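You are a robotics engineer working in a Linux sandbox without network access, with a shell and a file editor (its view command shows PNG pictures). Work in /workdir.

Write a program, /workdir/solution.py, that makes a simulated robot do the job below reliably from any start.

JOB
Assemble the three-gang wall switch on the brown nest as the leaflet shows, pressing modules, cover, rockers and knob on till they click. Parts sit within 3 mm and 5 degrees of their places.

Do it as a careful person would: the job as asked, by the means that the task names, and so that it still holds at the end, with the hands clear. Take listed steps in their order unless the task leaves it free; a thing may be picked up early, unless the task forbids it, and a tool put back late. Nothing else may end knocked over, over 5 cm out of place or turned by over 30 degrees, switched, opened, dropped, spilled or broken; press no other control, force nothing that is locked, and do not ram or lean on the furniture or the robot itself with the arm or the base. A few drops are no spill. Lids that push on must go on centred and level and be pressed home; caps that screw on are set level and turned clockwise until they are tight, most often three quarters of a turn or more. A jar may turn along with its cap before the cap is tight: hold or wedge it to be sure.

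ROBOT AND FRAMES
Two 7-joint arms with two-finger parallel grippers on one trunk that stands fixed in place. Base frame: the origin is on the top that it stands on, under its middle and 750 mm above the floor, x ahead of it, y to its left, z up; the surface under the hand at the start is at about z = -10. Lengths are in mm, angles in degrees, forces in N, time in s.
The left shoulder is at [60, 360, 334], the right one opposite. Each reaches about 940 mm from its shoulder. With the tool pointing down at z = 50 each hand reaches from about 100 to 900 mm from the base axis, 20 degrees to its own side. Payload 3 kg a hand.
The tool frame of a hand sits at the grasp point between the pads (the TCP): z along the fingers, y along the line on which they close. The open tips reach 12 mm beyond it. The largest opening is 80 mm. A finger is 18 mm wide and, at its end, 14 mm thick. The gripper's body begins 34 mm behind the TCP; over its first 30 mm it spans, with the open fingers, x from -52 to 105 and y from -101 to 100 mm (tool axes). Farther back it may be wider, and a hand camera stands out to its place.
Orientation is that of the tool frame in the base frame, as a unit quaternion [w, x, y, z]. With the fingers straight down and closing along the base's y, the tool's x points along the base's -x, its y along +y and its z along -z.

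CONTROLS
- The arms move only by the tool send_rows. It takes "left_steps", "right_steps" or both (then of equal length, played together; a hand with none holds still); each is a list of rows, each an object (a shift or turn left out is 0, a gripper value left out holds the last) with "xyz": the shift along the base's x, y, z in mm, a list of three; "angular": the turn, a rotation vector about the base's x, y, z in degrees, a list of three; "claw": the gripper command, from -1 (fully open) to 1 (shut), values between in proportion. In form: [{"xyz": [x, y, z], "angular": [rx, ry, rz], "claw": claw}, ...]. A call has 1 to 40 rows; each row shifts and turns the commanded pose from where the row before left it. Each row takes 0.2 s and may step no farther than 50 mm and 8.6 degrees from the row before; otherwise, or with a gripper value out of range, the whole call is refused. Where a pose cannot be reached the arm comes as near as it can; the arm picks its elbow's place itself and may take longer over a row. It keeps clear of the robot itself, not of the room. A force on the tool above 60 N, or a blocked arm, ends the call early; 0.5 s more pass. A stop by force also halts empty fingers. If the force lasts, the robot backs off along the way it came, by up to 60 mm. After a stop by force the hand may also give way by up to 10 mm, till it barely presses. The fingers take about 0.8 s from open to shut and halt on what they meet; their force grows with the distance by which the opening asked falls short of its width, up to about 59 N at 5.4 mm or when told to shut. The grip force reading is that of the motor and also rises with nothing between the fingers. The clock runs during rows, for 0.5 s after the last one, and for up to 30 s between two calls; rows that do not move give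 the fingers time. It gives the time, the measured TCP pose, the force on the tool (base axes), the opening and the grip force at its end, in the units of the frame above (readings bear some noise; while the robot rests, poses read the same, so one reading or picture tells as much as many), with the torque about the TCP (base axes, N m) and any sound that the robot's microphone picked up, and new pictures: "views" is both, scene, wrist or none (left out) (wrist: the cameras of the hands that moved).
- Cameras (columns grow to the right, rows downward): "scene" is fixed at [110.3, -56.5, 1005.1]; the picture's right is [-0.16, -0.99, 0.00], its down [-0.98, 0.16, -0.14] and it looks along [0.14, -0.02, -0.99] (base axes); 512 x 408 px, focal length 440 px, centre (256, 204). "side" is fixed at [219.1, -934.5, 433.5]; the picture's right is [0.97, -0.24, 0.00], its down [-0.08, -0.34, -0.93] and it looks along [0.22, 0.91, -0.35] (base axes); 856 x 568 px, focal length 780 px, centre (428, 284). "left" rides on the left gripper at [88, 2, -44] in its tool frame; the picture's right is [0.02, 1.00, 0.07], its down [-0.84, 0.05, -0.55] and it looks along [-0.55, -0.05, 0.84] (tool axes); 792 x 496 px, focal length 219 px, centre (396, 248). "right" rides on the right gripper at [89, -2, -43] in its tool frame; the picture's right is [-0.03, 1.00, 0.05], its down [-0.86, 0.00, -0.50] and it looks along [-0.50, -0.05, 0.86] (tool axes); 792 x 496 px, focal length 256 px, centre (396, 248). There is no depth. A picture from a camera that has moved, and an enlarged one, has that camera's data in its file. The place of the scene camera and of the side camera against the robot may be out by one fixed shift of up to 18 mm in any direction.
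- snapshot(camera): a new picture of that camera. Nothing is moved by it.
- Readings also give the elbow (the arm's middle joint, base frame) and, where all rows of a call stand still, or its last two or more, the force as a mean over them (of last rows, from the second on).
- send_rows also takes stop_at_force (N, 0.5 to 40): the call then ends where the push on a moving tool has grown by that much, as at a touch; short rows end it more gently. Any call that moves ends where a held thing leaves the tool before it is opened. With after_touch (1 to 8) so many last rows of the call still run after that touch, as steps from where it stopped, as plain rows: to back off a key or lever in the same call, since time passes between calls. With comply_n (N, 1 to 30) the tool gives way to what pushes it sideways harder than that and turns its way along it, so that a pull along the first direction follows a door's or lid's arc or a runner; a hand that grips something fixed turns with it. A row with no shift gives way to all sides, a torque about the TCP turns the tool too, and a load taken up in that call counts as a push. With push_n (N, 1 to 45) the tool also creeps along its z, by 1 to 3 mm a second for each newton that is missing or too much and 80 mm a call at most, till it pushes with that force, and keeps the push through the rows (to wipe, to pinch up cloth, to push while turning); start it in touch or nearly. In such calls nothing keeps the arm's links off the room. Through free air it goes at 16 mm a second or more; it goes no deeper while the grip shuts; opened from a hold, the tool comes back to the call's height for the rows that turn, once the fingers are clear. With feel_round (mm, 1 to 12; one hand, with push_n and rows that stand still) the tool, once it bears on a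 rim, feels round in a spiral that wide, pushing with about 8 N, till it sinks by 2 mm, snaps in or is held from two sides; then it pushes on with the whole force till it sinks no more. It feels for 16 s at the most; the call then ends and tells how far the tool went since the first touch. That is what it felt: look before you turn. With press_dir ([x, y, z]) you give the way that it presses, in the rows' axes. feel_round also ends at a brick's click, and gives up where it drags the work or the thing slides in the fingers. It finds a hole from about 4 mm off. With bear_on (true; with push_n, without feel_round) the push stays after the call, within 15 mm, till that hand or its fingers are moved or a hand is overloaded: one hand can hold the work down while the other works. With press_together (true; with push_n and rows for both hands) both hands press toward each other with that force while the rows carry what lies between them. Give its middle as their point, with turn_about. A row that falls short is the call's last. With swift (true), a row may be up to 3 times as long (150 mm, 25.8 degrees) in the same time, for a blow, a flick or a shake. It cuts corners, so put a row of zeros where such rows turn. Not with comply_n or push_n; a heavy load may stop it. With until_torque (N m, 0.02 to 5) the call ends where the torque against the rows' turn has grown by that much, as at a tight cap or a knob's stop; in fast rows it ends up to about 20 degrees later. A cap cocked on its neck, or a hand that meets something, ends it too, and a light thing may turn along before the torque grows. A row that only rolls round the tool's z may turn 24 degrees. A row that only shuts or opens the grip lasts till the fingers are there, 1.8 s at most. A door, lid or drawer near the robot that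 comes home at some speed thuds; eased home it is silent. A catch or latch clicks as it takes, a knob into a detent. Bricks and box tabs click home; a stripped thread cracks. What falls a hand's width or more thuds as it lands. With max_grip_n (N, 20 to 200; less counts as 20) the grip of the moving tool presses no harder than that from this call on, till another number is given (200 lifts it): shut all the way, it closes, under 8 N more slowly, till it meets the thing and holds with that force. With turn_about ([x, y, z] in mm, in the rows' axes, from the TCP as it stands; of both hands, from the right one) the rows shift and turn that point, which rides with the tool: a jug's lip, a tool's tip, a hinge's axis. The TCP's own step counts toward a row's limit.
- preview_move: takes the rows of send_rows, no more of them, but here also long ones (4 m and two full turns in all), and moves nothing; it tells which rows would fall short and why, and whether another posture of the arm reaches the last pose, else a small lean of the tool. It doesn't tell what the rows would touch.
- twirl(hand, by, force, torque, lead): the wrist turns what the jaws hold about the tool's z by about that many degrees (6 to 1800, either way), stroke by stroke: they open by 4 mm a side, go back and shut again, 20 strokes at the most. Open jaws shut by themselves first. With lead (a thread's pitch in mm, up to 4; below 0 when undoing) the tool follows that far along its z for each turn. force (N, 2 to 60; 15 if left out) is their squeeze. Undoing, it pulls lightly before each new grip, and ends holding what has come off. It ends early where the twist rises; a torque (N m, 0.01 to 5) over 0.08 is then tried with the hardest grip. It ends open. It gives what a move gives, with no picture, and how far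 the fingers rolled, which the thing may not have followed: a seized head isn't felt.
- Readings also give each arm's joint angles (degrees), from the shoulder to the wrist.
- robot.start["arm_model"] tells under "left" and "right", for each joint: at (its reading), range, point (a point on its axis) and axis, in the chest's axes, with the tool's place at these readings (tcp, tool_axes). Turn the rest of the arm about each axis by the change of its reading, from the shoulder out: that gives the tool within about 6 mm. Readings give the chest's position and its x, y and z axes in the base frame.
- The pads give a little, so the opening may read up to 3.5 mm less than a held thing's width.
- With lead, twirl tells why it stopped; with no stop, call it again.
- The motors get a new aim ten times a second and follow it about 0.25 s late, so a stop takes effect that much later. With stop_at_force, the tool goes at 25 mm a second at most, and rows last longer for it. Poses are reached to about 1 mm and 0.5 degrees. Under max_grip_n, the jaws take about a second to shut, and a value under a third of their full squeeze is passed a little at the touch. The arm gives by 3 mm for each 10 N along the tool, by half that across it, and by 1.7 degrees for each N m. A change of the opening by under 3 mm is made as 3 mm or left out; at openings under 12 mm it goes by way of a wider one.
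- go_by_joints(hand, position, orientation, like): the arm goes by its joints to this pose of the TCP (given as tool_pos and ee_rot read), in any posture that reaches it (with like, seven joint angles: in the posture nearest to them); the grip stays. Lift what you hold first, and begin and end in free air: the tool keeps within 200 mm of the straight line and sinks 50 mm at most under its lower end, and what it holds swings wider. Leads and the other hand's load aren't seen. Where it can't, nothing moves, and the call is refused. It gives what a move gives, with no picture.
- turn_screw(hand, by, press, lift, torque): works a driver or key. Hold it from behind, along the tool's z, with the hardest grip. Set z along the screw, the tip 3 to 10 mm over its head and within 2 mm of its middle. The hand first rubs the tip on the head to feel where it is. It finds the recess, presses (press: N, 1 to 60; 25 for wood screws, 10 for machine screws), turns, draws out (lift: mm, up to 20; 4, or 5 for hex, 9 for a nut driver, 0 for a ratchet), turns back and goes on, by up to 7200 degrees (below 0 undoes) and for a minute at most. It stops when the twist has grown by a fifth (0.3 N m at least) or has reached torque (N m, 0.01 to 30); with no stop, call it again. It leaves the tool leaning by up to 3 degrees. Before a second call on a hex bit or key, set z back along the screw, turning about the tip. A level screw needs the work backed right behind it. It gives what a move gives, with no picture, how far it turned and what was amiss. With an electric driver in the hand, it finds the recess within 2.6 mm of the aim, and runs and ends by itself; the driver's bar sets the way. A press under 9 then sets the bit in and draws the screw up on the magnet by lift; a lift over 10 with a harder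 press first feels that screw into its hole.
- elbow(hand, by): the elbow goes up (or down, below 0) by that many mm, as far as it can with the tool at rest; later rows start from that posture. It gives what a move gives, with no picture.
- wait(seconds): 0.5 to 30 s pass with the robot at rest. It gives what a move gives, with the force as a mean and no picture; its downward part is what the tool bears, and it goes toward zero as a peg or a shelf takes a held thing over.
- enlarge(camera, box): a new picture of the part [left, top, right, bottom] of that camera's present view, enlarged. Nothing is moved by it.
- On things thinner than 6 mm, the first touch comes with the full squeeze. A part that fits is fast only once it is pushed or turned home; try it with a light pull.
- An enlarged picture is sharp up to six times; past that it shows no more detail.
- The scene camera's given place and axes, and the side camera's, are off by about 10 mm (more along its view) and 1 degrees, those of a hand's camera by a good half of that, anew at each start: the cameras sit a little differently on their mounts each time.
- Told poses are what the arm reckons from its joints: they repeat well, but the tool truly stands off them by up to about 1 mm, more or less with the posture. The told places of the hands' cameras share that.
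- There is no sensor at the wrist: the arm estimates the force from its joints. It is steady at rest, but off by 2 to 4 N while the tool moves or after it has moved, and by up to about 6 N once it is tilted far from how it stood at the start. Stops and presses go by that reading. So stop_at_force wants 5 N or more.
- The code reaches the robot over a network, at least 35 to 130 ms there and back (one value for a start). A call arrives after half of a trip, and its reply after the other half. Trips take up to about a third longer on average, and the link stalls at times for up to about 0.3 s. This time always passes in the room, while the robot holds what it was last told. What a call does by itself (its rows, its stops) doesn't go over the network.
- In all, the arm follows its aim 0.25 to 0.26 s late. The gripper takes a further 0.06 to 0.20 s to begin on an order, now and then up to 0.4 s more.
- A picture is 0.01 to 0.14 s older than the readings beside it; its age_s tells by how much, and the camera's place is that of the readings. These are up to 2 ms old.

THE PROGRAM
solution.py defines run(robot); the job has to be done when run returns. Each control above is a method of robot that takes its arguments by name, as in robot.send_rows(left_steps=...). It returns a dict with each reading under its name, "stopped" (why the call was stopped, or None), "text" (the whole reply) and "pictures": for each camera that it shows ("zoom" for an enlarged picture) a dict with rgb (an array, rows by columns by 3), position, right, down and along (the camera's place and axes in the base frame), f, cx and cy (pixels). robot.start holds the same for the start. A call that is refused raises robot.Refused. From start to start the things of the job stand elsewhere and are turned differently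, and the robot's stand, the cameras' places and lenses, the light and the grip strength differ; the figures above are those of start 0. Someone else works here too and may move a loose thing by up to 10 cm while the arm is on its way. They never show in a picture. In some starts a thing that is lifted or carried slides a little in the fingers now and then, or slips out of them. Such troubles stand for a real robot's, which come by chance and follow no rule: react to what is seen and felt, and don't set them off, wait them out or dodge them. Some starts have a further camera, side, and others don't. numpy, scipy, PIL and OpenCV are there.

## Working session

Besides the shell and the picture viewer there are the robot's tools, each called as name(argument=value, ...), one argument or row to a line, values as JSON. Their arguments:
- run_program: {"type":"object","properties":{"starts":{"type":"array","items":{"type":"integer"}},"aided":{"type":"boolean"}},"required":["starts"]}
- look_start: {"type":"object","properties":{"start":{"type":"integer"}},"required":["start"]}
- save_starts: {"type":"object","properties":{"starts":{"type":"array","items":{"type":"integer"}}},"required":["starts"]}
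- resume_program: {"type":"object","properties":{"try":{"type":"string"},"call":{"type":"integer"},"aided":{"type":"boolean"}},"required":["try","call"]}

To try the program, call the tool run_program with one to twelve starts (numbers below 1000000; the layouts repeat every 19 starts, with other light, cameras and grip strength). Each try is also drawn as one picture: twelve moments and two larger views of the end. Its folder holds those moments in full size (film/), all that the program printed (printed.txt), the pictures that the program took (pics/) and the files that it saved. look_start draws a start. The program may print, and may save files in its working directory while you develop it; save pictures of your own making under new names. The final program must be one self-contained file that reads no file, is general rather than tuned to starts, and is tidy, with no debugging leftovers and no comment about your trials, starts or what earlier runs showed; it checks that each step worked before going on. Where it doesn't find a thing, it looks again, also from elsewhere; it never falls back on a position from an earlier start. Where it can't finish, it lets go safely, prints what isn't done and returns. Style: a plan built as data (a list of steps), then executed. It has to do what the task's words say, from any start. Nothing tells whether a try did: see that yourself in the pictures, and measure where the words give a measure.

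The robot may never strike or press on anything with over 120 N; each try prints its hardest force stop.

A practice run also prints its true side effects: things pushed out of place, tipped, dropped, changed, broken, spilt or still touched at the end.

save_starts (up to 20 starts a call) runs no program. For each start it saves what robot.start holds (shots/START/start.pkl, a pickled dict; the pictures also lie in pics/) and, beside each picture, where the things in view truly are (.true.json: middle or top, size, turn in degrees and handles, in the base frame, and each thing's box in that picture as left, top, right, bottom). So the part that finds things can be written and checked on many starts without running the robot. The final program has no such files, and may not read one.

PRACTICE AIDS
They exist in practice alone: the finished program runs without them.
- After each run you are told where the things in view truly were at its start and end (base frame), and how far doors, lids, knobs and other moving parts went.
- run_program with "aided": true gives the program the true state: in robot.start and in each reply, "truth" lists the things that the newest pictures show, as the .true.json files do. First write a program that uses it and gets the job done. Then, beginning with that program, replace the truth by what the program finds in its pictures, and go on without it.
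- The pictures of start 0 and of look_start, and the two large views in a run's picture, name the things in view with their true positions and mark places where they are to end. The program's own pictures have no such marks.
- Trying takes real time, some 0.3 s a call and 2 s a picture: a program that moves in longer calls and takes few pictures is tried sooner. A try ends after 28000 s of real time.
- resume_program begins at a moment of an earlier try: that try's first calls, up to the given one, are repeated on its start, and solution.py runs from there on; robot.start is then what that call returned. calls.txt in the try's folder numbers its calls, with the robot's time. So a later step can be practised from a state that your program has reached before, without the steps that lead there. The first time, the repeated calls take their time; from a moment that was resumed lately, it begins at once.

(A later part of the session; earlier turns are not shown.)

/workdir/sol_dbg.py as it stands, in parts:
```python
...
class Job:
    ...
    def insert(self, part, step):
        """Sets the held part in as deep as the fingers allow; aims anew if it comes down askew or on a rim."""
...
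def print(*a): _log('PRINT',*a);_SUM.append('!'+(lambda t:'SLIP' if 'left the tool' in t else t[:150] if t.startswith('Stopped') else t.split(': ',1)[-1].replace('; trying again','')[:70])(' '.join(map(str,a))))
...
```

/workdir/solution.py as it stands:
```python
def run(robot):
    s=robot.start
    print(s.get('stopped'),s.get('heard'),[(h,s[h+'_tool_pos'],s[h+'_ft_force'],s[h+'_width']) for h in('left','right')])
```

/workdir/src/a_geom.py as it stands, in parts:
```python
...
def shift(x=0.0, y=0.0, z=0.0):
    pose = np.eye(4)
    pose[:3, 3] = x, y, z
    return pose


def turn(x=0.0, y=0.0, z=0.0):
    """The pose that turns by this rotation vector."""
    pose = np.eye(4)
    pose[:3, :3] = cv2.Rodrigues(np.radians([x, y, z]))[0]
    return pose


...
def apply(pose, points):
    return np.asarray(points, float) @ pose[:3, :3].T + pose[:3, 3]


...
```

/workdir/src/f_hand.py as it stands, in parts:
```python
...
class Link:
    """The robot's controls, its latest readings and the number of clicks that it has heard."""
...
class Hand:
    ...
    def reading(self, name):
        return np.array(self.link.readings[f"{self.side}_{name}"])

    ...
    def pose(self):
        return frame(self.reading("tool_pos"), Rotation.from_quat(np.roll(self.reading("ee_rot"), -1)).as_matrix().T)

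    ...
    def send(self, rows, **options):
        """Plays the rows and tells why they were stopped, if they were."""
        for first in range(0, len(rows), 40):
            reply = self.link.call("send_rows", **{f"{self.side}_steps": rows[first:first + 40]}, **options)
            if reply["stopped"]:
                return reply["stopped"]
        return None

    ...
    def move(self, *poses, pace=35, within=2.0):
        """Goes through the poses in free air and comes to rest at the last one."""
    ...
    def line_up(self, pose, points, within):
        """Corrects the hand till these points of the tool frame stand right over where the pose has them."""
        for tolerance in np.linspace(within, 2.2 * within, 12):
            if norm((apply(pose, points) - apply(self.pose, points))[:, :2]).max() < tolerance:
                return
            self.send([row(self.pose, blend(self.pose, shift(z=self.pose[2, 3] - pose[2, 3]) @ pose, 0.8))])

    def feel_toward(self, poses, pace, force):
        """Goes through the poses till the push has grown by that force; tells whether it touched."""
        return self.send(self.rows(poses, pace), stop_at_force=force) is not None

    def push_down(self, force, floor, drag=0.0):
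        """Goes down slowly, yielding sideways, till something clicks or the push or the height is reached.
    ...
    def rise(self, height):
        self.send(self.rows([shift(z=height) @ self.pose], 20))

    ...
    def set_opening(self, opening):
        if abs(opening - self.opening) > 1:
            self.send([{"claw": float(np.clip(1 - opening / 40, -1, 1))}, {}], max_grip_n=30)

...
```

```bash
cd /workdir && cat t10.py; python3 t10.py | tail -30; f=$(ls -t runs/*/debug.txt | head -1); echo $f; grep -n "snap" -B16 $f | grep send | cut -c1-110 | sed -n 1,75p | awk '{$1="";$2="";$3="";print}' | cut -c1-80
```

```text
import glob,re
rows=[]
for f in sorted(glob.glob('runs/0[3-9]*/debug.txt')):
    L=open(f).read().split('\n');part=''
    for i,l in enumerate(L):
        m=re.search(r'MOVE (\w+)',l)
        if m: part=m[1]
        if (' snap' in l and 'send' in l) or 'passed its limit' in l:
            g=lambda s:re.search(r'\[([-\d.]+), ([-\d.]+), ([-\d.]+)\] F \[([-\d.]+), ([-\d.]+), ([-\d.]+)\] w ([\d.]+)',s)
            a,b=g(L[i-1]),g(l)
            if not(a and b): continue
            s=re.search(r'limit at (\d+)',l)
            rows.append((part,float(b[7]),float(a[6]),float(a[3])-float(b[3]),float(b[6]),int(s[1]) if s else 0,' snap' in l,f[5:20]))
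print(len(rows))
for r in rows:
    if r[5]: print('%s w%.0f before %.0f fell %.1f after %.0f stop %d'%r[:6],*r[6:])
import collections
c=collections.defaultdict(list)
for r in rows:
    if r[0] in('light','heater','dimmer'): c[(r[0]=='dimmer',r[1]<22,int(max(r[2],0)//8*8))].append(r)
for k in sorted(c): print('dimmer' if k[0] else 'switch','tips' if k[1] else 'held',k[2],'n',len(c[k]),'stops',sum(r[5]>0 for r in c[k]),'fell %.1f'%(sum(r[3] for r in c[k])/len(c[k])))
dimmer w21 before -0 fell 14.5 after 8 stop 74 False 038_start14/deb
dimmer w21 before 0 fell 15.1 after 7 stop 73 False 038_start14/deb
dimmer w21 before -1 fell 15.2 after 5 stop 71 False 038_start14/deb
dimmer w21 before 0 fell 14.8 after 6 stop 76 False 038_start14/deb
dimmer w21 before 1 fell 17.2 after 7 stop 70 False 038_start14/deb
dimmer w21 before 1 fell 19.4 after 7 stop 70 False 038_start14/deb
dimmer w21 before 1 fell 16.1 after 9 stop 72 False 038_start14/deb
dimmer w21 before 0 fell 18.3 after 6 stop 65 False 038_start14/deb
dimmer w21 before 1 fell 17.9 after 8 stop 66 False 038_start14/deb
dimmer w21 before 1 fell 16.9 after 9 stop 70 False 038_start14/deb
dimmer w21 before 2 fell 17.9 after 8 stop 67 False 038_start14/deb
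dimmer w21 before 1 fell 17.9 after 7 stop 68 False 038_start14/deb
dimmer w14 before 33 fell 4.2 after -1 stop 80 True 049_start21/deb
light w9 before 18 fell 3.4 after 1 stop 60 True 063_start63/deb
heater w10 before 37 fell 3.9 after 3 stop 60 True 064_start65/deb
light w10 before 31 fell 3.9 after 0 stop 64 True 070_start95010/
heater w9 before 31 fell 3.5 after 2 stop 60 True 070_start95010/
switch held 0 n 1 stops 0 fell 1.1
switch tips 0 n 12 stops 0 fell 1.6
switch tips 8 n 34 stops 0 fell 2.1
switch tips 16 n 24 stops 1 fell 3.3
switch tips 24 n 17 stops 2 fell 3.7
switch tips 32 n 13 stops 2 fell 3.7
dimmer held 0 n 1 stops 0 fell 3.1
dimmer tips 0 n 28 stops 22 fell 16.1
dimmer tips 8 n 17 stops 0 fell 1.7
dimmer tips 16 n 12 stops 0 fell 3.4
dimmer tips 24 n 13 stops 1 fell 3.9
dimmer tips 32 n 3 stops 1 fell 3.5
dimmer tips 40 n 1 stops 1 fell -0.4
runs/074_start57004/debug.txt
   send r 6 t269 [342.9, -110.8, 91.4] F [-1.1, 1.4, -0.5] w 52.2
   send r 2 t271 [342.9, -110.8, 91.5] F [-1.0, 1.4, -0.5] w 39.5
   send r 5 {'stop_at_force': 6} t272 [342.9, -111.0, 72.5] F [-1.4, -0.2, -1.5]
   send r 4 t274 [343.1, -111.3, 71.5] F [-1.6, 0.6, -1.7] w 39.5
   send r 4 t275 [343.0, -111.2, 69.2] F [-1.2, 1.6, -0.8] w 39.5
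   send r 4 t276 [343.0, -111.3, 68.2] F [-0.7, 0.8, -0.6] w 39.5
   send r 4 t278 [342.9, -111.2, 66.2] F [-1.0, 0.8, -0.6] w 39.5
   send r 4 t279 [343.1, -111.3, 64.9] F [-1.0, 0.7, 1.5] w 39.5
   send r 4 t281 [343.2, -111.3, 63.9] F [-1.6, 0.8, 1.9] w 39.5
   send r 4 t282 [343.4, -111.2, 63.2] F [-1.4, 0.7, 4.8] w 39.5
   send r 4 t284 [345.1, -110.8, 60.1] F [0.2, 1.0, -1.4] w 39.5 snap
   send r 2 t606 [344.4, -131.9, 92.6] F [0.6, 0.8, -0.1] w 52.4
   send r 2 t609 [344.3, -131.8, 92.5] F [0.8, 0.9, 0.0] w 10.6
   send r 6 {'stop_at_force': 6} t610 [345.3, -133.6, 71.9] F [-1.1, 0.4, -0.8] 
   send r 1 t611 [345.0, -132.0, 71.8] F [-0.1, -0.2, -1.6] w 10.6
   send r 4 t613 [345.1, -132.1, 69.4] F [0.0, 0.4, -1.4] w 10.6
   send r 4 t614 [345.2, -131.9, 68.9] F [-0.5, 0.8, -0.3] w 10.6
   send r 4 t616 [345.2, -132.0, 66.9] F [-1.4, 1.2, -0.7] w 10.6
   send r 4 t617 [345.2, -132.0, 64.8] F [-1.3, 0.7, -0.6] w 10.6
   send r 4 t618 [345.2, -132.0, 63.9] F [-0.7, 1.6, 0.3] w 10.6
   send r 4 t620 [345.4, -132.0, 63.4] F [-1.2, 0.7, 3.3] w 10.6
   send r 4 t621 [345.4, -132.1, 61.7] F [-3.1, 0.7, 7.1] w 10.6
   send r 4 t622 [345.2, -132.2, 59.8] F [-2.1, 0.4, 3.8] w 10.6
   send r 4 t624 [345.4, -132.2, 58.4] F [-1.3, 0.5, 3.7] w 10.6 snap
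   send r 5 t734 [341.5, -88.5, 92.8] F [-0.9, 0.1, -1.5] w 52.6
   send r 2 t736 [341.4, -88.6, 92.7] F [-0.6, 0.2, -1.7] w 10.6
   send r 5 {'stop_at_force': 6} t738 [340.3, -88.4, 73.7] F [-0.6, 0.3, -1.8] w
   send r 4 t739 [340.6, -88.5, 72.9] F [0.0, 0.6, -1.5] w 10.6
   send r 4 t740 [340.8, -88.5, 70.6] F [-0.2, 0.5, -1.0] w 10.6
   send r 4 t742 [340.6, -88.3, 69.8] F [-0.8, -0.2, -1.4] w 10.6
   send r 4 t743 [340.5, -88.1, 67.6] F [-0.8, 1.1, -0.7] w 10.6
   send r 4 t745 [340.4, -88.3, 66.7] F [-2.0, 1.2, -0.6] w 10.6
   send r 4 t746 [340.6, -88.1, 64.7] F [-2.2, 1.6, -1.2] w 10.6
   send r 4 t748 [340.8, -88.1, 63.6] F [-1.9, 2.0, 0.1] w 10.6
   send r 4 t749 [340.8, -88.2, 62.4] F [-2.0, 1.4, 2.1] w 10.6
   send r 4 t750 [340.9, -88.3, 60.5] F [-2.1, 2.6, 1.9] w 10.6
   send r 4 t752 [340.9, -88.1, 59.2] F [-2.2, 2.4, 2.4] w 10.6 snap
   send r 3 t791 [343.8, -112.3, 83.3] F [-0.3, 0.2, -0.3] w 22.8
   send r 2 t793 [343.7, -112.3, 83.3] F [-0.4, 0.2, -0.4] w 52.8
   send r 5 {'stop_at_force': 6} t794 [344.0, -111.2, 64.1] F [-0.1, -0.4, -1.3]
   send r 1 t795 [342.5, -110.9, 64.0] F [0.4, 0.2, -1.6] w 52.8
   send r 1 t796 [343.2, -111.7, 64.2] F [-0.8, -0.5, -1.9] w 52.8
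   send r 4 t797 [343.3, -112.0, 63.1] F [0.0, -0.6, -1.9] w 52.8
   send r 4 t799 [343.2, -111.7, 61.2] F [-0.7, -0.1, -2.1] w 52.8
   send r 4 t800 [343.3, -111.8, 60.1] F [-0.5, -0.1, -2.2] w 52.8
   send r 4 t801 [343.1, -112.1, 57.7] F [-0.8, 1.2, -2.7] w 52.8
   send r 4 t803 [343.1, -111.9, 57.2] F [0.2, 0.3, 0.6] w 52.8
   send r 4 t804 [343.7, -111.8, 57.4] F [-0.3, 0.3, 5.3] w 52.8
   send r 4 t806 [344.0, -111.8, 57.2] F [-3.6, 1.0, 11.8] w 52.8
   send r 4 t807 [344.0, -111.8, 57.1] F [-4.7, 0.3, 14.6] w 52.8
   send r 4 t808 [343.8, -111.7, 56.0] F [-6.2, 0.0, 19.3] w 52.6 snap
   send r 2 t844 [346.5, -134.8, 85.2] F [-0.5, 0.9, -1.1] w 52.1
   send r 2 t846 [346.5, -134.9, 85.1] F [-0.7, 0.5, -0.8] w 13.3
   send r 4 {'stop_at_force': 6} t847 [345.8, -134.4, 71.2] F [-0.8, -0.4, -0.9]
   send r 4 t849 [345.8, -134.4, 69.2] F [-1.3, -1.2, -1.0] w 13.3
   send r 4 t850 [345.8, -134.1, 68.1] F [-0.8, -0.7, -0.6] w 13.3
   send r 4 t851 [345.6, -134.0, 65.9] F [-1.3, -0.3, -0.6] w 13.3
   send r 4 t853 [345.6, -134.1, 64.7] F [-1.3, -0.2, -0.8] w 13.3
   send r 4 t854 [345.7, -134.1, 64.2] F [-1.5, 0.1, 2.2] w 13.3
   send r 4 t856 [345.8, -134.0, 64.0] F [-2.4, -0.2, 5.5] w 13.3
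   send r 4 t857 [345.9, -134.0, 63.7] F [-6.0, 0.7, 12.6] w 13.3
   send r 4 t858 [345.8, -134.0, 63.4] F [-3.1, -0.4, 15.2] w 13.3
   send r 4 t860 [345.7, -133.9, 62.5] F [-5.4, -1.6, 19.3] w 13.3 snap
   send r 2 t892 [341.5, -89.1, 84.9] F [-0.4, -0.4, -2.6] w 52.1
   send r 2 t894 [341.5, -89.2, 84.6] F [-0.4, 0.0, -2.5] w 13.9
   send r 4 {'stop_at_force': 6} t895 [342.1, -89.8, 72.1] F [-0.9, 2.1, -1.2] w
   send r 4 t897 [342.2, -89.8, 70.0] F [-1.5, 0.9, -0.7] w 13.9
   send r 4 t898 [342.3, -89.8, 69.2] F [-1.9, 2.2, -0.9] w 13.9
   send r 4 t900 [342.3, -89.8, 66.8] F [-1.8, 0.1, 0.3] w 13.9
   send r 4 t901 [342.4, -89.6, 65.9] F [-1.6, 0.2, -0.2] w 13.9
   send r 4 t902 [342.1, -89.9, 64.3] F [-2.0, 0.1, 2.1] w 13.9
   send r 4 t904 [342.2, -89.7, 63.8] F [-2.2, 0.5, 4.3] w 13.9
   send r 4 t905 [342.1, -89.8, 64.0] F [-1.6, 0.7, 7.6] w 13.9
   send r 4 t907 [342.1, -89.6, 63.8] F [-2.6, -0.4, 14.3] w 13.9
   send r 4 t908 [342.4, -89.4, 63.7] F [-2.8, -1.1, 15.7] w 13.9
```

```bash
cd /workdir && sed -n 1,76p src/b_shapes.py; sed -n 110,135p src/b_shapes.py; sed -n 180,213p src/b_shapes.py; grep -n "def pointing" -A6 src/*.py
```

```text
# ----------------------------------------------------------------------------------------------
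# What the things look like, at their nominal size
# Seen from the nest's label, x points to the right, y away and z up.
# ----------------------------------------------------------------------------------------------

BAR_TOP, GRID_TOP, SLOT_PITCH, STAND_TOP, WINDOW = 33.4, 38.2, 22.9, 12.0, 48.85
LEAFLET_FACE = shift(z=5) @ turn(x=60)


def finger_shape():
    """The finger on the tool's +y side, at an opening of zero."""
    def layer(half_width, inner, outer):
        corner = [(half_width - 4.12 * (1 - np.cos(a)), 11.94 - 4.12 * (1 - np.sin(a)))
                  for a in np.linspace(0, np.pi / 2, 5)]
        return [[side * x, y, z] for x, z in corner + [(half_width, -5.53)]
                for side in (-1, 1) for y in (inner, outer)]
    shank = [[side * x, y, z] for side in (-1, 1) for x, y, z in
             ((9.03, 7.99, -6), (9.03, 15.6, -6), (10.37, 18.24, -24), (10.37, 26.11, -24))]
    vee = ((-2.28, -0.03), (2.28, -0.03), (0, 1.51))
    grooves = [Convex([[u, y, z] for u, y in vee for z in (-5.53, 11.94)]),
               Convex([[x, y, 3.3 + u] for u, y in vee for x in (-8.71, 8.71)])]
    return Shape([Convex(layer(8.71, -0.03, 9.46), "black"), Convex(layer(8.77, 9.46, 14.36), "white"),
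                  Convex(shank, "white")], grooves, 1.0)


def nest_shape():
    solids = [Convex(block(139.2, 99.6, 1, 7) + block(137.2, 97.6, 0, 8), "steel"),
              Convex(block(44.4, 1, 13.9, 26.2, at=(0, -37.25)), "white")]
    solids += [Convex(block(74.9, 13.55, 8, BAR_TOP, at=(0, y)), "brown") for y in (-30.87, 30.87)]
    solids += [Convex(rod(13, 8, 9, at) + circle(8, 13.5, at), "white")
               for at in itertools.product((-58, 58), (-38, 38))]
    return Shape(solids, spacing=2.5)


def stand_shape():
    rails = [Convex(block(8, 60, 3, STAND_TOP, at=(x, 0)), "brown") for x in (-37, 37)]
    return Shape([*rails, Convex(block(114, 62, 0, 3), "steel")], spacing=2.5)


def leaflet_shape():
    return Shape([Convex(block(420, 300, -3, 0, at=(0, 150)), "white")], spacing=10).moved(LEAFLET_FACE)


def grid_shape():
    slots = [Convex(block(21.5, 43.3, 0, 4.8, at=(k * SLOT_PITCH, 0))) for k in (-1, 0, 1)]
    bores = [Convex(rod(5.6, 0, 4.8, (0, y), 12)) for y in (-30.87, 30.87)]
    return Shape([Convex(block(79.9, 79.9, 0, 4.8, 3.1), "grey")], slots + bores, 2.5)


def module_solids(colour):
    return [Convex(outline(17.6, 38.45, -18.2) + block(21.2, 42.8, -13.2, 0), colour),
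            Convex(block(22.35, 47.8, 0, 1.7), colour)]


def switch_shape(colour):
    head = Convex(block(18.9, 39.95, 1.7, 7.35) + outline(17, 37.8, 8.75), colour)
    marks = [Convex(block(8, 8, 8.2, 8.8, at=(0, y)), "orange") for y in (-10, 10)]
    return Shape(module_solids(colour) + [head] + marks)


def dimmer_shape():
    return Shape(module_solids("blue") + [Convex(block(22.3, 47.8, 1.7, 9.3), "white"),
                                          Convex(rod(6, 9.3, 17.6) + circle(3.6, 19.8), "steel")])


def rocker_shape(colour):
    halves = [Convex([[x, side * y, z] for x in (-11.25, 11.25)
                      for y, z in ((-4, 0.3), (-4, 6.8), (0, 0), (23.9, 0), (23.9, 8.85))], colour)
              for side in (-1, 1)]
    return Shape(halves + [Convex(block(9.7, 2.5, 6.8, 7.35), "amber")], [Convex(block(19.5, 40.6, 0, 5))])


def knob_shape():
    rings = [(21.1, 0)] + [(18.1 + 3 * np.cos(a), 12.5 + 1.5 * np.sin(a)) for a in np.linspace(0, np.pi / 2, 5)]
    body = Convex([point for diameter, z in rings for point in circle(diameter, z, steps=24)], "white")
    return Shape([body, Convex(rod(15.1, 13, 14.05, steps=24), "tan")], [Convex(rod(6.4, 0, 9))])


@dataclass(frozen=True)
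class Pinch:
    """Two faces by which a part can be held. The fingertips should reach `bite` below its point."""
    point: tuple
    axis: tuple
    width: float
    bite: float
    cost: float = 0.0
    tilts: tuple = (-27, -24, -21, -12, 0, 12, 24, 36, 48)
    run_up: float = 0.0     # how far the fingers come in along their length, for places with no room overhead


@dataclass(frozen=True)
class Push:
    """A way to press on a seated part: the fingers' yaw from the part's y, opening and sideways offset."""
    yaw: float
    opening: float
    offset: float = 0.0


@dataclass(eq=False)
class Thing:
    name: str
    shape: Shape

    def rocker(colour):
        pinches = (Pinch((0, 0, 4.4), y, 47.8, 3.4),
                   *(Pinch((0, along, 4.4), x, 22.5, 3.4, 1 + abs(along) / 4) for along in (0, -14, 14, -21, 21)))
        return Thing(f"{colour} rocker", rocker_shape(colour), (colour,), faces, pinches,
                     (Push(0, 14), Push(90, 0)), drop=6, leans=(28, 40))

    on_switch = (Push(0, 10), Push(90, 0), Push(90, 0, 4.5))
    grid_pinches = (Pinch((0, 0, 2.4), x, 24.25, 8),
                    *(Pinch((0, side * 30.8, 2.4), y, 18.1, 8, 3) for side in (-1, 1)))
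    cover_pinches = (*(Pinch((along, side * 33.7, 8), y, 18.6, 2, abs(along) / 7)
                       for side in (-1, 1) for along in (0, -20, 20)),
                     *(Pinch((side * 38.8, 0, 8), x, 8.4, 2, 0.5) for side in (-1, 1)))
    knob_pinches = (*(Pinch((0, 0, 7), turn(z=yaw)[:3, 1], 21.05, 5.5) for yaw in range(0, 180, 30)),
                    *(Pinch(apply(turn(z=yaw), (2.5, 0, 11)), turn(z=yaw)[:3, 1], 21.05, 3.5, 10, (58,), 22)
                      for yaw in range(0, 360, 3)))
    things = (
        Thing("nest", nest_shape(), ("steel", "brown"), folds=1, leeway=(4, 4, 0, 0, 0, 10, 7)),
        Thing("cover frame", cover_shape(), ("tan",), faces[::2], cover_pinches,
              (Push(0, 54), Push(90, 72)), drop=11, leans=(68, 74)),
        Thing("grid frame", grid_shape(), ("grey", "steel"), faces[:1], grid_pinches,
              (Push(0, 52, 14),), drop=0.5, folds=1, levels=(0, STAND_TOP), leeway=(4, 4, 3, 0, 0, 10, 0)),
        module("dimmer module", dimmer_shape(), ("blue", "white"), 9.3, 22.3, faces + ((0, 135),),
               (Push(0, 41), Push(90, 11))),    # the pads' edges on its ends cushion the snap
        module("heater module", switch_shape("orange"), ("orange",), 8.75, 18.9, faces, on_switch),
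        module("light module", switch_shape("black"), ("black", "grey"), 8.75, 18.9, faces, on_switch),
        rocker("red"),
        Thing("knob", knob_shape(), ("tan", "white"), faces[:3], knob_pinches,
              (Push(0, 0), Push(90, 0)), drop=3, folds=12, leans=(28, 40)),
        rocker("white"),
    )
    return {thing.name: thing for thing in things}


src/a_geom.py:90:def pointing(position, yaw=0.0, tilt=0.0):
src/a_geom.py-91-    """A tool pose with the fingers down and the camera toward the robot; a tilt lifts the camera."""
src/a_geom.py-92-    return shift(*position) @ turn(z=yaw) @ turn(y=180 + tilt)
src/a_geom.py-93-
src/a_geom.py-94-
src/a_geom.py-95-def lattice(*axes):
src/a_geom.py-96-    return np.stack(np.meshgrid(*axes, indexing="ij"), -1)
```

```bash
cd /workdir && cat > z_snap.py <<'E'

def run(robot):
    robot.start['pictures']=robot.snapshot(camera='right')['pictures']
    link=Link(robot);h=Hand(link,'right');out=[]
    call=link.call
    def c(*a,**k):
        r=call(*a,**k);out.append((r['right_tool_pos'][2],r['right_ft_force'][2]))
        if r['stopped']: print(r['stopped'][:90])
        return r
    link.call=c;base=h.pose.copy()
    def show(n):
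        a=np.array([o for o in out if o[1]>5]);print(n,' '.join('%.1f/%.0f'%tuple(o) for o in a),'| %.2f'%(-10*np.polyfit(a[:,1],a[:,0],1)[0]) if len(a)>2 else '')
    for grip in (20,30):
        h.rise(15);h.set_opening(46);h.move(shift(z=3)@base,pace=8);h.line_up(base,[(0,0,0)],0.4);h.feel_toward([shift(z=-4)@base],2,6)
        h.send([{'claw':1},{},{}],max_grip_n=grip);print('w',h.opening,h.reading('finger_force'),h.pose[2,3]);out.clear()
        h.push_down(50,40);show('grip%d'%grip);h.set_opening(46)
    for roll,tilt in((8,0),(8,15),(-8,0),(-8,15)):
        h.rise(25);h.set_opening(70)
        point=[0,35 if roll>0 else 49,TIP]
        over=base@shift(z=TIP)@turn(x=-roll)@turn(y=tilt)@shift(*-np.array(point))
        h.move(shift(z=25)@over);h.move(shift(z=5)@over,pace=8);out.clear()
        h.push_down(38,over[2,3]-8);show('roll%d tilt%d'%(roll,tilt));print('  tip z',apply(h.pose,[point,[0,-35,TIP]])[:,2].round(1))
    h.rise(60)
E
sed -i "s/out.append((r\['right_tool_pos'\]\[2\],/out.append((apply(h.pose,P[0])[2],/; s/^    call=link.call/    call=link.call;P=[[0,0,0]]/; s/^        point=\(.*\)$/        point=P[0]=\1/" z_snap.py; cat src/*.py z_snap.py > solution.py
```

```text
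(no output)
```

resume_program(
  try="runs/076_start361007",
  call=368,
)

```text
start 361007: the program ran to its end; ended at 619 s after 99 calls; force stops 0; side effects: none; picture: runs/082_start361007/film.png
truly, at the start (base frame, mm): grid frame middle [284.0, 61.0, 13.0], turned -96.0 degrees; light switch module middle [420.0, -28.0, 9.0], turned 10.0 degrees; dimmer module middle [332.0, -298.0, 9.0], turned -157.0 degrees; heater switch module middle [220.0, -386.0, 9.0], turned -112.0 degrees; cover frame middle [416.0, 76.0, 4.0], turned -65.0 degrees; white rocker middle [239.0, -259.0, 3.0], turned -86.0 degrees; red rocker middle [296.0, -445.0, 3.0], turned 115.0 degrees; dimmer knob middle [151.0, -204.0, 5.0], turned 14.0 degrees; switch leaflet middle [615.0, -136.0, 140.0], turned -94.0 degrees; boxed wall switch middle [564.0, -558.0, 91.0], turned -145.0 degrees; boxed wall switch middle [565.0, -559.0, 54.0], turned -148.0 degrees; boxed wall switch middle [566.0, -561.0, 17.0], turned -151.0 degrees
truly, at the end (base frame, mm): grid frame middle [326.0, -115.0, 34.0], turned -96.0 degrees; light switch module middle [420.0, -28.0, 9.0], turned 10.0 degrees; dimmer module middle [326.0, -115.0, 37.0], turned 84.0 degrees; heater switch module middle [324.0, -137.0, 32.0], turned -96.0 degrees; cover frame middle [416.0, 76.0, 4.0], turned -65.0 degrees; white rocker middle [239.0, -259.0, 3.0], turned -86.0 degrees; red rocker middle [296.0, -445.0, 3.0], turned 115.0 degrees; dimmer knob middle [151.0, -204.0, 5.0], turned 14.0 degrees; switch leaflet middle [615.0, -136.0, 140.0], turned -94.0 degrees
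w 37.4 17.2 53.0
grip20 53.0/11 52.9/19 52.9/23 52.9/30 52.7/33 52.1/38 51.4/41 50.7/45 49.5/45 49.4/51 | 0.96
w 37.1 29.4 52.5
grip30 52.5/9 52.5/13 52.5/20 52.4/27 52.4/32 52.3/38 52.3/42 51.9/46 51.2/50 | 0.22
roll8 tilt0 44.4/7 44.4/14 44.4/17 44.3/19 44.1/25 44.0/29 43.9/32 43.9/38 | 0.20
  tip z [43.9 31.2]
roll8 tilt15 46.6/9 46.7/12 46.3/19 46.3/23 46.2/26 46.0/33 45.9/38 | 0.27
  tip z [45.9 33. ]
roll-8 tilt0 45.1/7 45.0/10 44.9/16 44.9/19 44.8/23 44.8/26 44.7/32 44.7/35 44.6/39 | 0.13
  tip z [44.6 52.3]
roll-8 tilt15 47.0/8 47.1/13 47.0/17 47.1/19 47.0/23 46.6/27 46.5/31 46.5/33 46.5/38 | 0.25
  tip z [46.5 54.2]
```

```bash
cd /workdir && cat > t23.py <<'E'
import glob,re,collections,numpy as np
R=collections.defaultdict(list)
g=lambda s:re.search(r'\[([-\d.]+), ([-\d.]+), ([-\d.]+)\] F \[([-\d.]+), ([-\d.]+), ([-\d.]+)\] w ([\d.]+)',s)
for f in sorted(glob.glob('runs/0[4-9]*/debug.txt')):
    L=open(f).read().split('\n');part=''
    for i,l in enumerate(L):
        m=re.search(r'MOVE (\w+)',l)
        if m: part=m[1]
        if ' snap' in l and 'send' in l and g(l):
            j=i-1;S=[]
            while re.search(r'send . 4  t',L[j]): S.insert(0,(float(g(L[j])[3])-float(g(l)[3]),float(g(L[j])[6])));j-=1
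            if S: R[part].append((S,f[5:-10],float(g(l)[7])))
for p,r in R.items():
    A=np.array([s[0][-1] for s in r]);hi=A[A[:,1]>20]
    print(p,len(r),'F before: median %.0f max %.0f'%(np.median(A[:,1]),A[:,1].max()),'fall when F>20:',np.percentile(hi[:,0],[10,50,90,100]).round(1) if len(hi) else '', 'n',len(hi))
for p in('light','heater','dimmer'):
    for S,f,w in R[p]:
        if any(z>4.8 and F>6 for z,F in S): print(p,f,'w%.0f'%w,' '.join('%.1f/%.0f'%s for s in S if s[1]>3))
E
python3 t23.py; grep -c NOCLICK runs/0[4-9]*/printed.txt | grep -v ":0"; sed -n 135,180p src/b_shapes.py
```

```text
dimmer 34 F before: median 16 max 33 fall when F>20: [2.2 3.7 4.2 4.2] n 13
heater 34 F before: median 13 max 37 fall when F>20: [3.2 3.7 4.2 4.3] n 11
light 34 F before: median 16 max 39 fall when F>20: [3.7 3.9 4.3 4.4] n 10
cover 34 F before: median 19 max 41 fall when F>20: [0.8 0.9 1.1 1.2] n 16
red 33 F before: median 17 max 44 fall when F>20: [0.8 1.1 1.3 1.3] n 14
white 33 F before: median 24 max 43 fall when F>20: [0.8 1.  1.2 1.2] n 19
knob 31 F before: median 14 max 40 fall when F>20: [0.8 0.9 1.  1.2] n 10
light 044_start17 w10 7.1/5 6.1/7 5.8/9 5.8/12 4.9/15 4.0/16 3.9/19
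light 044_start18 w10 8.3/4 8.3/7 6.4/7 5.9/12 5.9/16 5.3/19 4.6/22 4.5/24 4.5/29 4.3/32
light 046_start38 w9 8.0/4 7.3/6 5.9/6 5.8/10 5.1/12 5.0/16 4.6/19 4.5/24 4.4/27
light 046_start40 w10 6.7/3 6.3/6 6.1/8 5.2/12 4.9/14 4.6/16 4.2/18
light 046_start45 w9 9.2/3 8.2/7 6.8/5 6.0/8 5.1/11 4.5/14 2.8/13 1.7/15
light 046_start46 w9 8.0/5 6.4/5 5.7/9 4.9/10 4.2/12 3.5/15 3.5/18
light 046_start48 w10 9.1/4 8.4/5 7.4/10 5.8/12 5.7/19 4.1/17 4.1/23 4.1/30 4.0/35
light 049_start21 w10 6.5/6 6.2/11 6.1/13 5.6/16 5.2/20 5.1/22 5.0/24 4.9/28 4.0/29 3.9/34 3.8/37
light 052_start2 w10 7.2/4 6.2/4 5.8/7 5.5/9 5.2/12 4.3/16 3.9/19 3.8/21
light 052_start52 w9 7.7/5 6.1/6 6.0/8 6.0/12 4.7/12 4.6/15 4.6/19 4.5/22 4.5/24 4.3/26
light 052_start7 w10 7.2/3 5.4/4 5.0/7 4.5/11 3.9/13 3.1/15
light 054_start12 w10 7.9/3 7.1/5 5.5/7 5.5/9 4.7/13 4.0/14 3.0/14
light 054_start9 w9 6.0/7 5.9/9 5.6/12 5.2/15 4.9/17 4.1/21
light 057_start12 w10 8.7/4 6.4/4 5.8/7 5.3/10 5.1/12 4.6/14 2.5/13
light 057_start33 w10 6.6/6 6.6/8 6.3/11 6.3/14 5.9/15 5.6/19 5.6/22 5.1/24 5.0/27 5.0/29 4.0/30 3.9/34 3.9/36 3.8/39
light 063_start57 w11 5.5/5 5.0/6 3.9/10 3.0/10 2.3/13
light 063_start60 w10 10.3/3 9.1/6 7.3/6 6.0/6 5.2/9 4.1/11 3.9/12 1.8/11
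light 063_start62 w10 8.7/4 6.7/3 5.9/6 5.5/10 4.7/12 4.2/16 3.7/17
light 063_start63 w9 5.8/4 5.3/7 5.0/10 4.5/12 3.9/15 3.4/18
light 063_start67 w10 6.2/5 5.5/5 4.9/9 4.2/11 3.7/13 3.4/14
light 064_start58 w9 6.2/3 5.7/7 5.3/10 4.8/13 3.8/15 3.6/18
light 064_start65 w9 6.3/5 6.1/9 5.6/12 5.8/17 5.1/18 5.0/22 4.9/24 2.7/22
light 064_start68 w10 5.5/6 4.3/8 2.9/9 1.7/9
light 067_start67 w9 7.2/4 6.5/5 6.1/7 5.1/8 4.6/12 4.2/14 3.7/16
light 070_start95010 w10 7.3/4 6.6/6 6.3/9 6.1/11 5.5/13 5.0/17 4.7/20 4.6/22 4.3/23 4.1/29 3.9/31
heater 044_start11 w9 10.3/4 8.8/5 7.6/6 5.4/6 5.0/8 4.5/10 3.8/12 1.5/10
heater 044_start17 w9 6.8/4 6.5/6 6.0/9 5.7/14 5.3/16 4.8/19 4.3/21 2.9/18
heater 044_start18 w9 6.8/4 5.3/7 4.8/11 4.1/13 3.1/14 3.1/23
heater 046_start38 w10 6.0/8 5.8/11 5.8/13 4.8/16 4.8/19 4.7/22 3.6/24
heater 046_start40 w9 7.3/4 6.4/6 6.4/9 6.0/15 5.5/17 5.4/19 5.0/22 4.1/25 4.0/30 4.0/31
heater 046_start46 w9 6.9/4 6.0/7 5.8/11 5.1/12 5.1/15 4.1/17 4.1/20 4.0/25 3.9/28 3.7/32
heater 046_start48 w10 11.6/4 10.9/6 9.6/11 7.4/6 6.6/10 5.0/11 5.0/13 3.5/14 3.4/19 3.3/24 3.3/27 3.2/33
heater 049_start21 w9 6.4/5 6.0/11 5.9/14 5.8/16 5.5/18 5.1/22 4.7/25 4.3/27 4.2/32
heater 052_start2 w10 6.1/4 5.5/6 5.2/9 4.7/12 4.2/15
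heater 052_start52 w0 7.9/4 6.3/5 5.7/7 5.2/9 4.3/10 4.2/13 2.0/10
heater 052_start7 w9 6.9/4 6.0/6 5.6/8 5.3/10 4.7/12 4.2/15 4.0/18
heater 054_start9 w10 7.8/4 6.4/5 5.9/6 5.9/9 5.5/13 4.6/17 4.2/19 3.7/22
heater 057_start33 w0 10.9/4 9.8/5 8.3/5 7.2/5 6.7/7 6.2/11 6.1/13 5.8/15 5.7/17 5.3/19 5.0/22 4.4/25 4.4/27 4.3/29 3.8/31 3.7/34
heater 063_start57 w10 8.7/4 7.5/5 6.1/7 6.0/11 4.5/10 4.4/16 4.4/19 2.1/17
heater 063_start61 w10 6.1/5 5.8/7 5.4/12 4.7/18 2.4/10 1.3/16
heater 063_start67 w9 5.8/4 5.0/8 3.6/9 2.7/10 1.3/9
heater 063_start73 w9 6.5/3 5.9/5 5.2/6 4.7/9 2.3/6 2.0/11
heater 064_start58 w10 6.4/5 6.4/8 6.1/11 5.4/16 5.0/18 4.5/21 4.3/24
heater 064_start65 w10 6.5/3 6.5/8 6.1/11 6.0/15 5.2/17 5.2/21 4.3/23 4.1/26 4.1/30 4.1/33 3.9/37
heater 064_start68 w10 7.5/4 6.5/6 5.4/9 4.8/11 4.0/13 2.4/11 2.2/15
heater 070_start95010 w9 6.1/7 5.9/11 5.5/14 5.1/17 4.8/20 4.2/25 4.0/28 3.5/31
dimmer 044_start17 w14 8.1/4 7.6/5 6.5/5 6.1/7 5.6/11 5.2/14 5.0/17 4.4/19 3.8/23 3.8/26 3.7/28
dimmer 044_start18 w14 7.8/4 7.2/6 5.4/6 5.1/12 4.8/17 4.5/20 3.7/23 3.7/30
dimmer 046_start38 w14 8.4/6 7.0/5 6.3/7 6.2/12 5.9/14 5.9/17 4.9/20 4.8/25 4.7/26 2.2/24
dimmer 046_start40 w15 7.0/4 6.2/5 5.6/8 5.1/11 4.8/14 4.5/18 4.1/20
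dimmer 046_start46 w13 7.5/6 6.4/6 6.3/10 5.2/13 5.0/14 2.6/11 1.7/14 1.6/16 1.6/22
dimmer 046_start48 w14 6.8/4 6.8/11 5.8/11 5.8/17 4.0/15 4.0/19 3.9/26 3.9/29 3.8/34 2.3/32
dimmer 049_start21 w14 6.0/6 6.0/7 5.6/12 5.5/15 5.4/20 5.0/22 4.9/24 4.3/28 4.2/33
dimmer 052_start2 w14 7.3/3 6.3/4 5.9/6 5.0/9 4.9/11 4.1/14 3.6/17
dimmer 054_start9 w15 8.1/5 6.3/4 6.0/7 5.9/10 4.9/14 4.2/18 3.9/20 3.7/23
dimmer 057_start12 w16 7.0/3 5.9/5 5.0/7 4.7/10 4.2/12 3.6/15 0.8/10
dimmer 057_start33 w11 5.5/6 5.5/9 5.4/13 5.4/15 5.2/18 4.9/19 4.4/22 4.4/25 4.1/26 4.0/28 4.0/33
dimmer 063_start57 w16 5.9/4 5.8/8 4.9/12 4.9/15 2.1/11
dimmer 063_start60 w14 8.0/4 6.0/6 5.3/7 4.4/9 3.8/10 2.2/11 1.5/12
dimmer 063_start61 w14 5.9/5 5.5/7 5.1/11 4.8/14 4.1/15 4.1/19
dimmer 063_start62 w14 6.8/4 5.7/6 5.0/10 4.5/12 4.1/14 3.5/18
dimmer 063_start63 w14 6.5/4 6.0/7 5.6/12 5.2/14 4.8/18 4.7/20 4.2/24
dimmer 063_start73 w14 6.6/7 6.0/7 5.9/11 4.6/10 4.6/16 4.5/17 4.4/22 1.0/16
dimmer 064_start58 w15 7.8/3 7.0/5 5.8/6 5.3/11 5.0/14 4.3/17 3.9/21 3.8/22
dimmer 064_start65 w14 7.9/4 6.4/5 5.6/7 5.3/8 4.5/12 3.6/13 3.6/16 3.5/22
dimmer 070_start95010 w14 6.5/4 6.2/9 5.8/12 5.4/17 5.0/21 4.6/26 4.0/30
runs/044_start18/printed.txt:1
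runs/046_start38/printed.txt:1
runs/057_start14/printed.txt:1
runs/057_start33/printed.txt:1
runs/064_start58/printed.txt:1
    shape: Shape
    badge: tuple = ()       # the colours by which it is spotted
    rests: tuple = ((0, 0),)    # the turns about its x and y with which it can lie
    pinches: tuple = ()
    pushes: tuple = ()
    drop: float = 0.0       # how far over its seat it may be let go
    folds: int = 2          # its symmetry about z; 1 if it has to keep facing the robot
    leans: tuple = ()       # steep leans from which it still falls upright when it is set down
    levels: tuple = (0,)    # how far over the table it may be laid out
    leeway: tuple = (4, 4, 0.7, 0, 0, 10, 1)    # how far a first fit may shift, turn and grow it
    pose: np.ndarray = None     # None while it is not known where it lies
    last_place: np.ndarray = None
    seated: bool = False

    @property
    def middle(self):
        return apply(self.pose, self.shape.middle)

    def settle(self, pose):
        """Takes this as the thing's pose, and keeps its last place if that is not known."""
        self.pose = pose
        self.last_place = self.last_place if pose is None else self.middle

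    def differ(self, pose, other):
        """How far the thing's corners lie apart in two poses, as far as that shows."""
        return norm(apply(self.nearest_alike(pose, other), self.shape.points) - apply(other, self.shape.points)).max()

    def alike(self, pose):
        return [pose @ turn(z=360 * k / self.folds) for k in range(self.folds)]

    def nearest_alike(self, pose, other):
        """Of the poses that look the same as the given one, the nearest to another."""
        spin = heading(inv(pose)[:3, :3] @ other[:3, 0])
        return pose @ turn(z=spin if self.folds > 2 else round(spin / 180) * 180)


def make_things():
    x, y, z = np.eye(3)
    faces = ((0, 0), (0, 87), (0, 180), (87, 0))

    def module(name, shape, badge, top, width, rests, pushes):
        pinches = (Pinch((0, 0, 4), y, 47.7, 11),
                   *(Pinch((0, along, 6), x, width, 3.5, 1 + abs(along) / 4) for along in (0, -13, 13)),
                   *(Pinch((0, side * 13, (top - 18.2) / 2), z, top + 18.2, 9, 2) for side in (-1, 1)))
        return Thing(name, shape, badge, rests, pinches, pushes, drop=11.5)
```

```bash
cd /workdir && sed -n 135,298p src/h_plan.py
```

```text
@dataclass(eq=False)
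class Grip:
    hold: np.ndarray    # the tool's pose in the part's frame
    width: float
    bite: float         # how far the fingertips reach below the middle of the faces
    cost: float
    back: np.ndarray    # the shift of the tool to where it comes straight down


@dataclass(eq=False)
class Move:
    hand: Hand
    grip: Grip
    take: np.ndarray    # the tool's pose where it grips
    goal: np.ndarray    # the part's pose where it is put
    cost: float
    to_seat: bool = False


def grips(part, pose, relief):
    """The grips in which the fingers get around a part that lies at this pose."""
    found = []
    for pinch in part.pinches:
        point, axis = apply(pose, pinch.point), rigid(pose)[:3, :3] @ pinch.axis
        if abs(axis[2]) > 0.45:
            continue
        width = pinch.width * size_of(pose)
        fingers = np.vstack([finger_points(width), finger_points(width + 2 * PLAY)])
        down = axis[2] * axis - [0, 0, 1]
        for across, tilt in itertools.product((axis, -axis), pinch.tilts):
            lean = turn(y=tilt) @ shift(z=-PAD_MIDDLE)
            tool = frame(point, [np.cross(across, down), across, down]) @ lean
            depth = apply(lean, fingers)[:, 2].max()
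            bite = min(pinch.bite, depth, depth + relief.headroom(apply(tool, fingers), 2) - 0.9)
            tool = shift(z=depth - bite) @ tool
            own = apply(inv(tool) @ pose, part.shape.edge_samples[0][::2])
            beside = np.column_stack([own[:, 0], np.abs(own[:, 1]) - width / 2 - PLAY, own[:, 2]])
            if bite > 0.8 and all(solid.distance(points).min() > 0 for shape, points in
                                  ((FINGER, beside), (KNUCKLE, beside), (PALM, own)) for solid in shape.solids):
                cost = pinch.cost + abs(tilt) / 30 + 2 * (1 - bite / min(pinch.bite, depth))
                found.append(Grip(inv(rigid(pose)) @ tool, width, bite, cost, shift(z=-pinch.run_up)))
    return found


def release_gaps(tools, width, relief):
    """How far over these poses the fingers must stay to open freely."""
    fingers = np.vstack([finger_points(width + 2), finger_points(width + 2 * PLAY)])
    return np.maximum(0.7 - relief.headroom(apply_each(tools, fingers), 0), 0)


def hover_height(part, goal, size, relief):
    """How far over its goal a part clears all that stands around that."""
    return max(-relief.headroom(apply(goal @ grow(size), part.shape.edge_samples[0]), 6), 0) + 13


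def retreat(tool, table):
    """The poses by which the fingers duck out from under a part that has toppled onto them."""
    yaw = heading(tool[:3, 1]) - 90
    return np.array([shift(*tool[:2, 3], table) @ turn(z=yaw) @ pointing((back, 0, 24), 0, tilt)
                     for back, tilt in ((40, 45), (95, 15))])


def load_points(part, hold, size):
    return apply(inv(hold) @ grow(size), np.vstack([part.shape.points, part.shape.edge_samples[0][::6]]))


class Planner:
    """Finds moves for a part: straight to its seat, or else to where it can be gripped better."""

    def __init__(self, arms):
        self.arms, self.bench = arms, arms.bench
        self.tried = {part: [] for part in self.bench.things.values()}

    def moves(self, part, pose, options, goals, drop, relief):
        """The moves that take a part from a pose to one of the goals and let it fall no more than drop."""
        found, takes = [], rigid(pose) @ np.reshape([grip.hold for grip in options], (-1, 4, 4))
        gates = takes @ np.reshape([grip.back for grip in options], (-1, 4, 4))
        for hand in self.arms.hands:
            efforts = np.maximum(self.arms.strain(hand, takes, relief), self.arms.strain(hand, gates, relief))
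            for grip, take, effort in zip(options, takes, efforts):
                puts = goals @ grip.hold
                fair = (puts[:, 2, 0] > -0.38) & (np.abs(puts[:, 2, 1]) < 0.1) & (puts[:, 2, 2] < 0.1)
                if np.isinf(effort) or not fair.any():
                    continue
                puts = puts[fair]
                gaps = release_gaps(puts, grip.width, relief)
                puts[:, 2, 3] += gaps
                costs = effort + grip.cost + gaps / 5 + self.arms.strain(hand, puts, relief) + (1 + puts[:, 2, 2])
                costs += norm(puts[:, :3, 1] - take[:3, 1]) / 4 + 3 * np.maximum(-puts[:, 2, 0], 0)
                found += [Move(hand, grip, take, goal, cost)
                          for goal, gap, cost in zip(goals[fair], gaps, costs) if gap <= drop and np.isfinite(cost)]
        return found

    def settled(self, part, pose):
        """The pose that a part takes when it is let go on the table at this one."""
        ups = np.array([attitude[2, :3] for x, y in part.rests for attitude in part.alike(turn(x=x, y=y))])
        up = pose[:3, :3] @ ups[np.argmax(ups @ pose[2, :3])]
        tip_over = turn(*Rotation.align_vectors([0, 0, 1], up)[0].as_rotvec(degrees=True))
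        pose = rigid(pose) @ grow(self.bench.size)
        return part.shape.resting(tip_over @ pose, apply(pose, part.shape.middle), self.bench.table)

    def places_to_rest(self, part):
        """Poses on free spots of the table in which the part would stay, and be no less upright than now."""
        bench, attitudes = self.bench, {}
        leans = np.array([(8, 0), *((0, lean) for lean in (0, 8, 16, *part.leans))])
        for (x, y), lean in itertools.product(part.rests, (*leans, *-leans)):
            least = 0.9 if norm(lean) in part.leans else max(rigid(part.pose)[2, 2] - 0.3, -0.5)
            for rest in part.alike(turn(x=x, y=y))[::max(part.folds // 2, 1)]:
                if not lean.any() or rest[2, 2] > least:
                    attitudes[(*rest[2, :3].round(2), *lean)] = turn(*lean) @ rest @ grow(bench.size)
        places = np.reshape([rigid(part.shape.resting(turn(z=yaw) @ attitude, spot, bench.table))
                             for spot in bench.free_spots(part, 4) for yaw in range(0, 360, 45)
                             for attitude in attitudes.values()], (-1, 4, 4))
        return places if part.folds > 1 else places[places[:, :3, 1] @ part.pose[:3, 1] > 0.5]

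    def detours(self, part, options, seats, relief):
        """Moves that lay a part on the table as it has not lain before. Their costs include the way on from there."""
        by_goal, by_rest, grips_at_rest = {}, {}, {}
        for move in self.ranked(self.moves(part, part.pose, options, self.places_to_rest(part), 3, relief)):
            by_goal.setdefault(move.goal.tobytes(), []).append(move)
        for group in by_goal.values():
            rest = self.settled(part, group[0].goal)
            up, place = tuple(rest[2, :3].round(1)), tuple(rest.round(1).flat)
            if up not in grips_at_rest:
                grips_at_rest[up] = grips(part, rest, relief)
            if place not in by_rest:
                onward = self.moves(part, rest, grips_at_rest[up], seats, part.drop, relief)
                by_rest[place] = (min([move.cost for move in onward], default=12 + 8 * (1 - up[2]) ** 2)
                                  + (apply(rest, part.shape.middle)[2] - self.bench.table) / 5
                                  + 20 * any(apart(rigid(rest), earlier) < 35 for earlier in self.tried[part]))
            lean = norm(turn_between(group[0].goal, rigid(rest)))
            for move in group:
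                move.cost += by_rest[place] + min(lean, 30) / 8
                if lean > TOPPLE:
                    way_out = retreat(move.goal @ move.grip.hold, self.bench.table)
                    move.cost += self.arms.strain(move.hand, way_out, relief).max()
                if np.isfinite(move.cost):
                    yield move

    def ranked(self, moves):
        return sorted(moves, key=lambda move: move.cost + 0.8 * (move.hand is not self.arms.active))

    def next_move(self, part, seat, due):
        """Makes the way to the place over the part where the best move begins, and returns that move or None.

        A part that is not due yet is only laid aside.
        """
        arms, relief, seats = self.arms, self.bench.relief(part), np.array(part.alike(seat))
        self.tried[part] += part.alike(rigid(part.pose))
        options, refused = grips(part, part.pose, relief), []
        moves = [replace(move, to_seat=True)
                 for move in self.moves(part, part.pose, options, seats, part.drop, relief) if due]
        if all(move.cost > AWKWARD for move in moves):
            moves += self.detours(part, options, seats, relief)
        for move in self.ranked(moves):
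            if (move.hand, move.grip) not in refused:
                if arms.go(move.hand, move.take @ move.grip.back, LOOK_HEIGHT):
                    return move
                refused.append((move.hand, move.grip))
        return None
```

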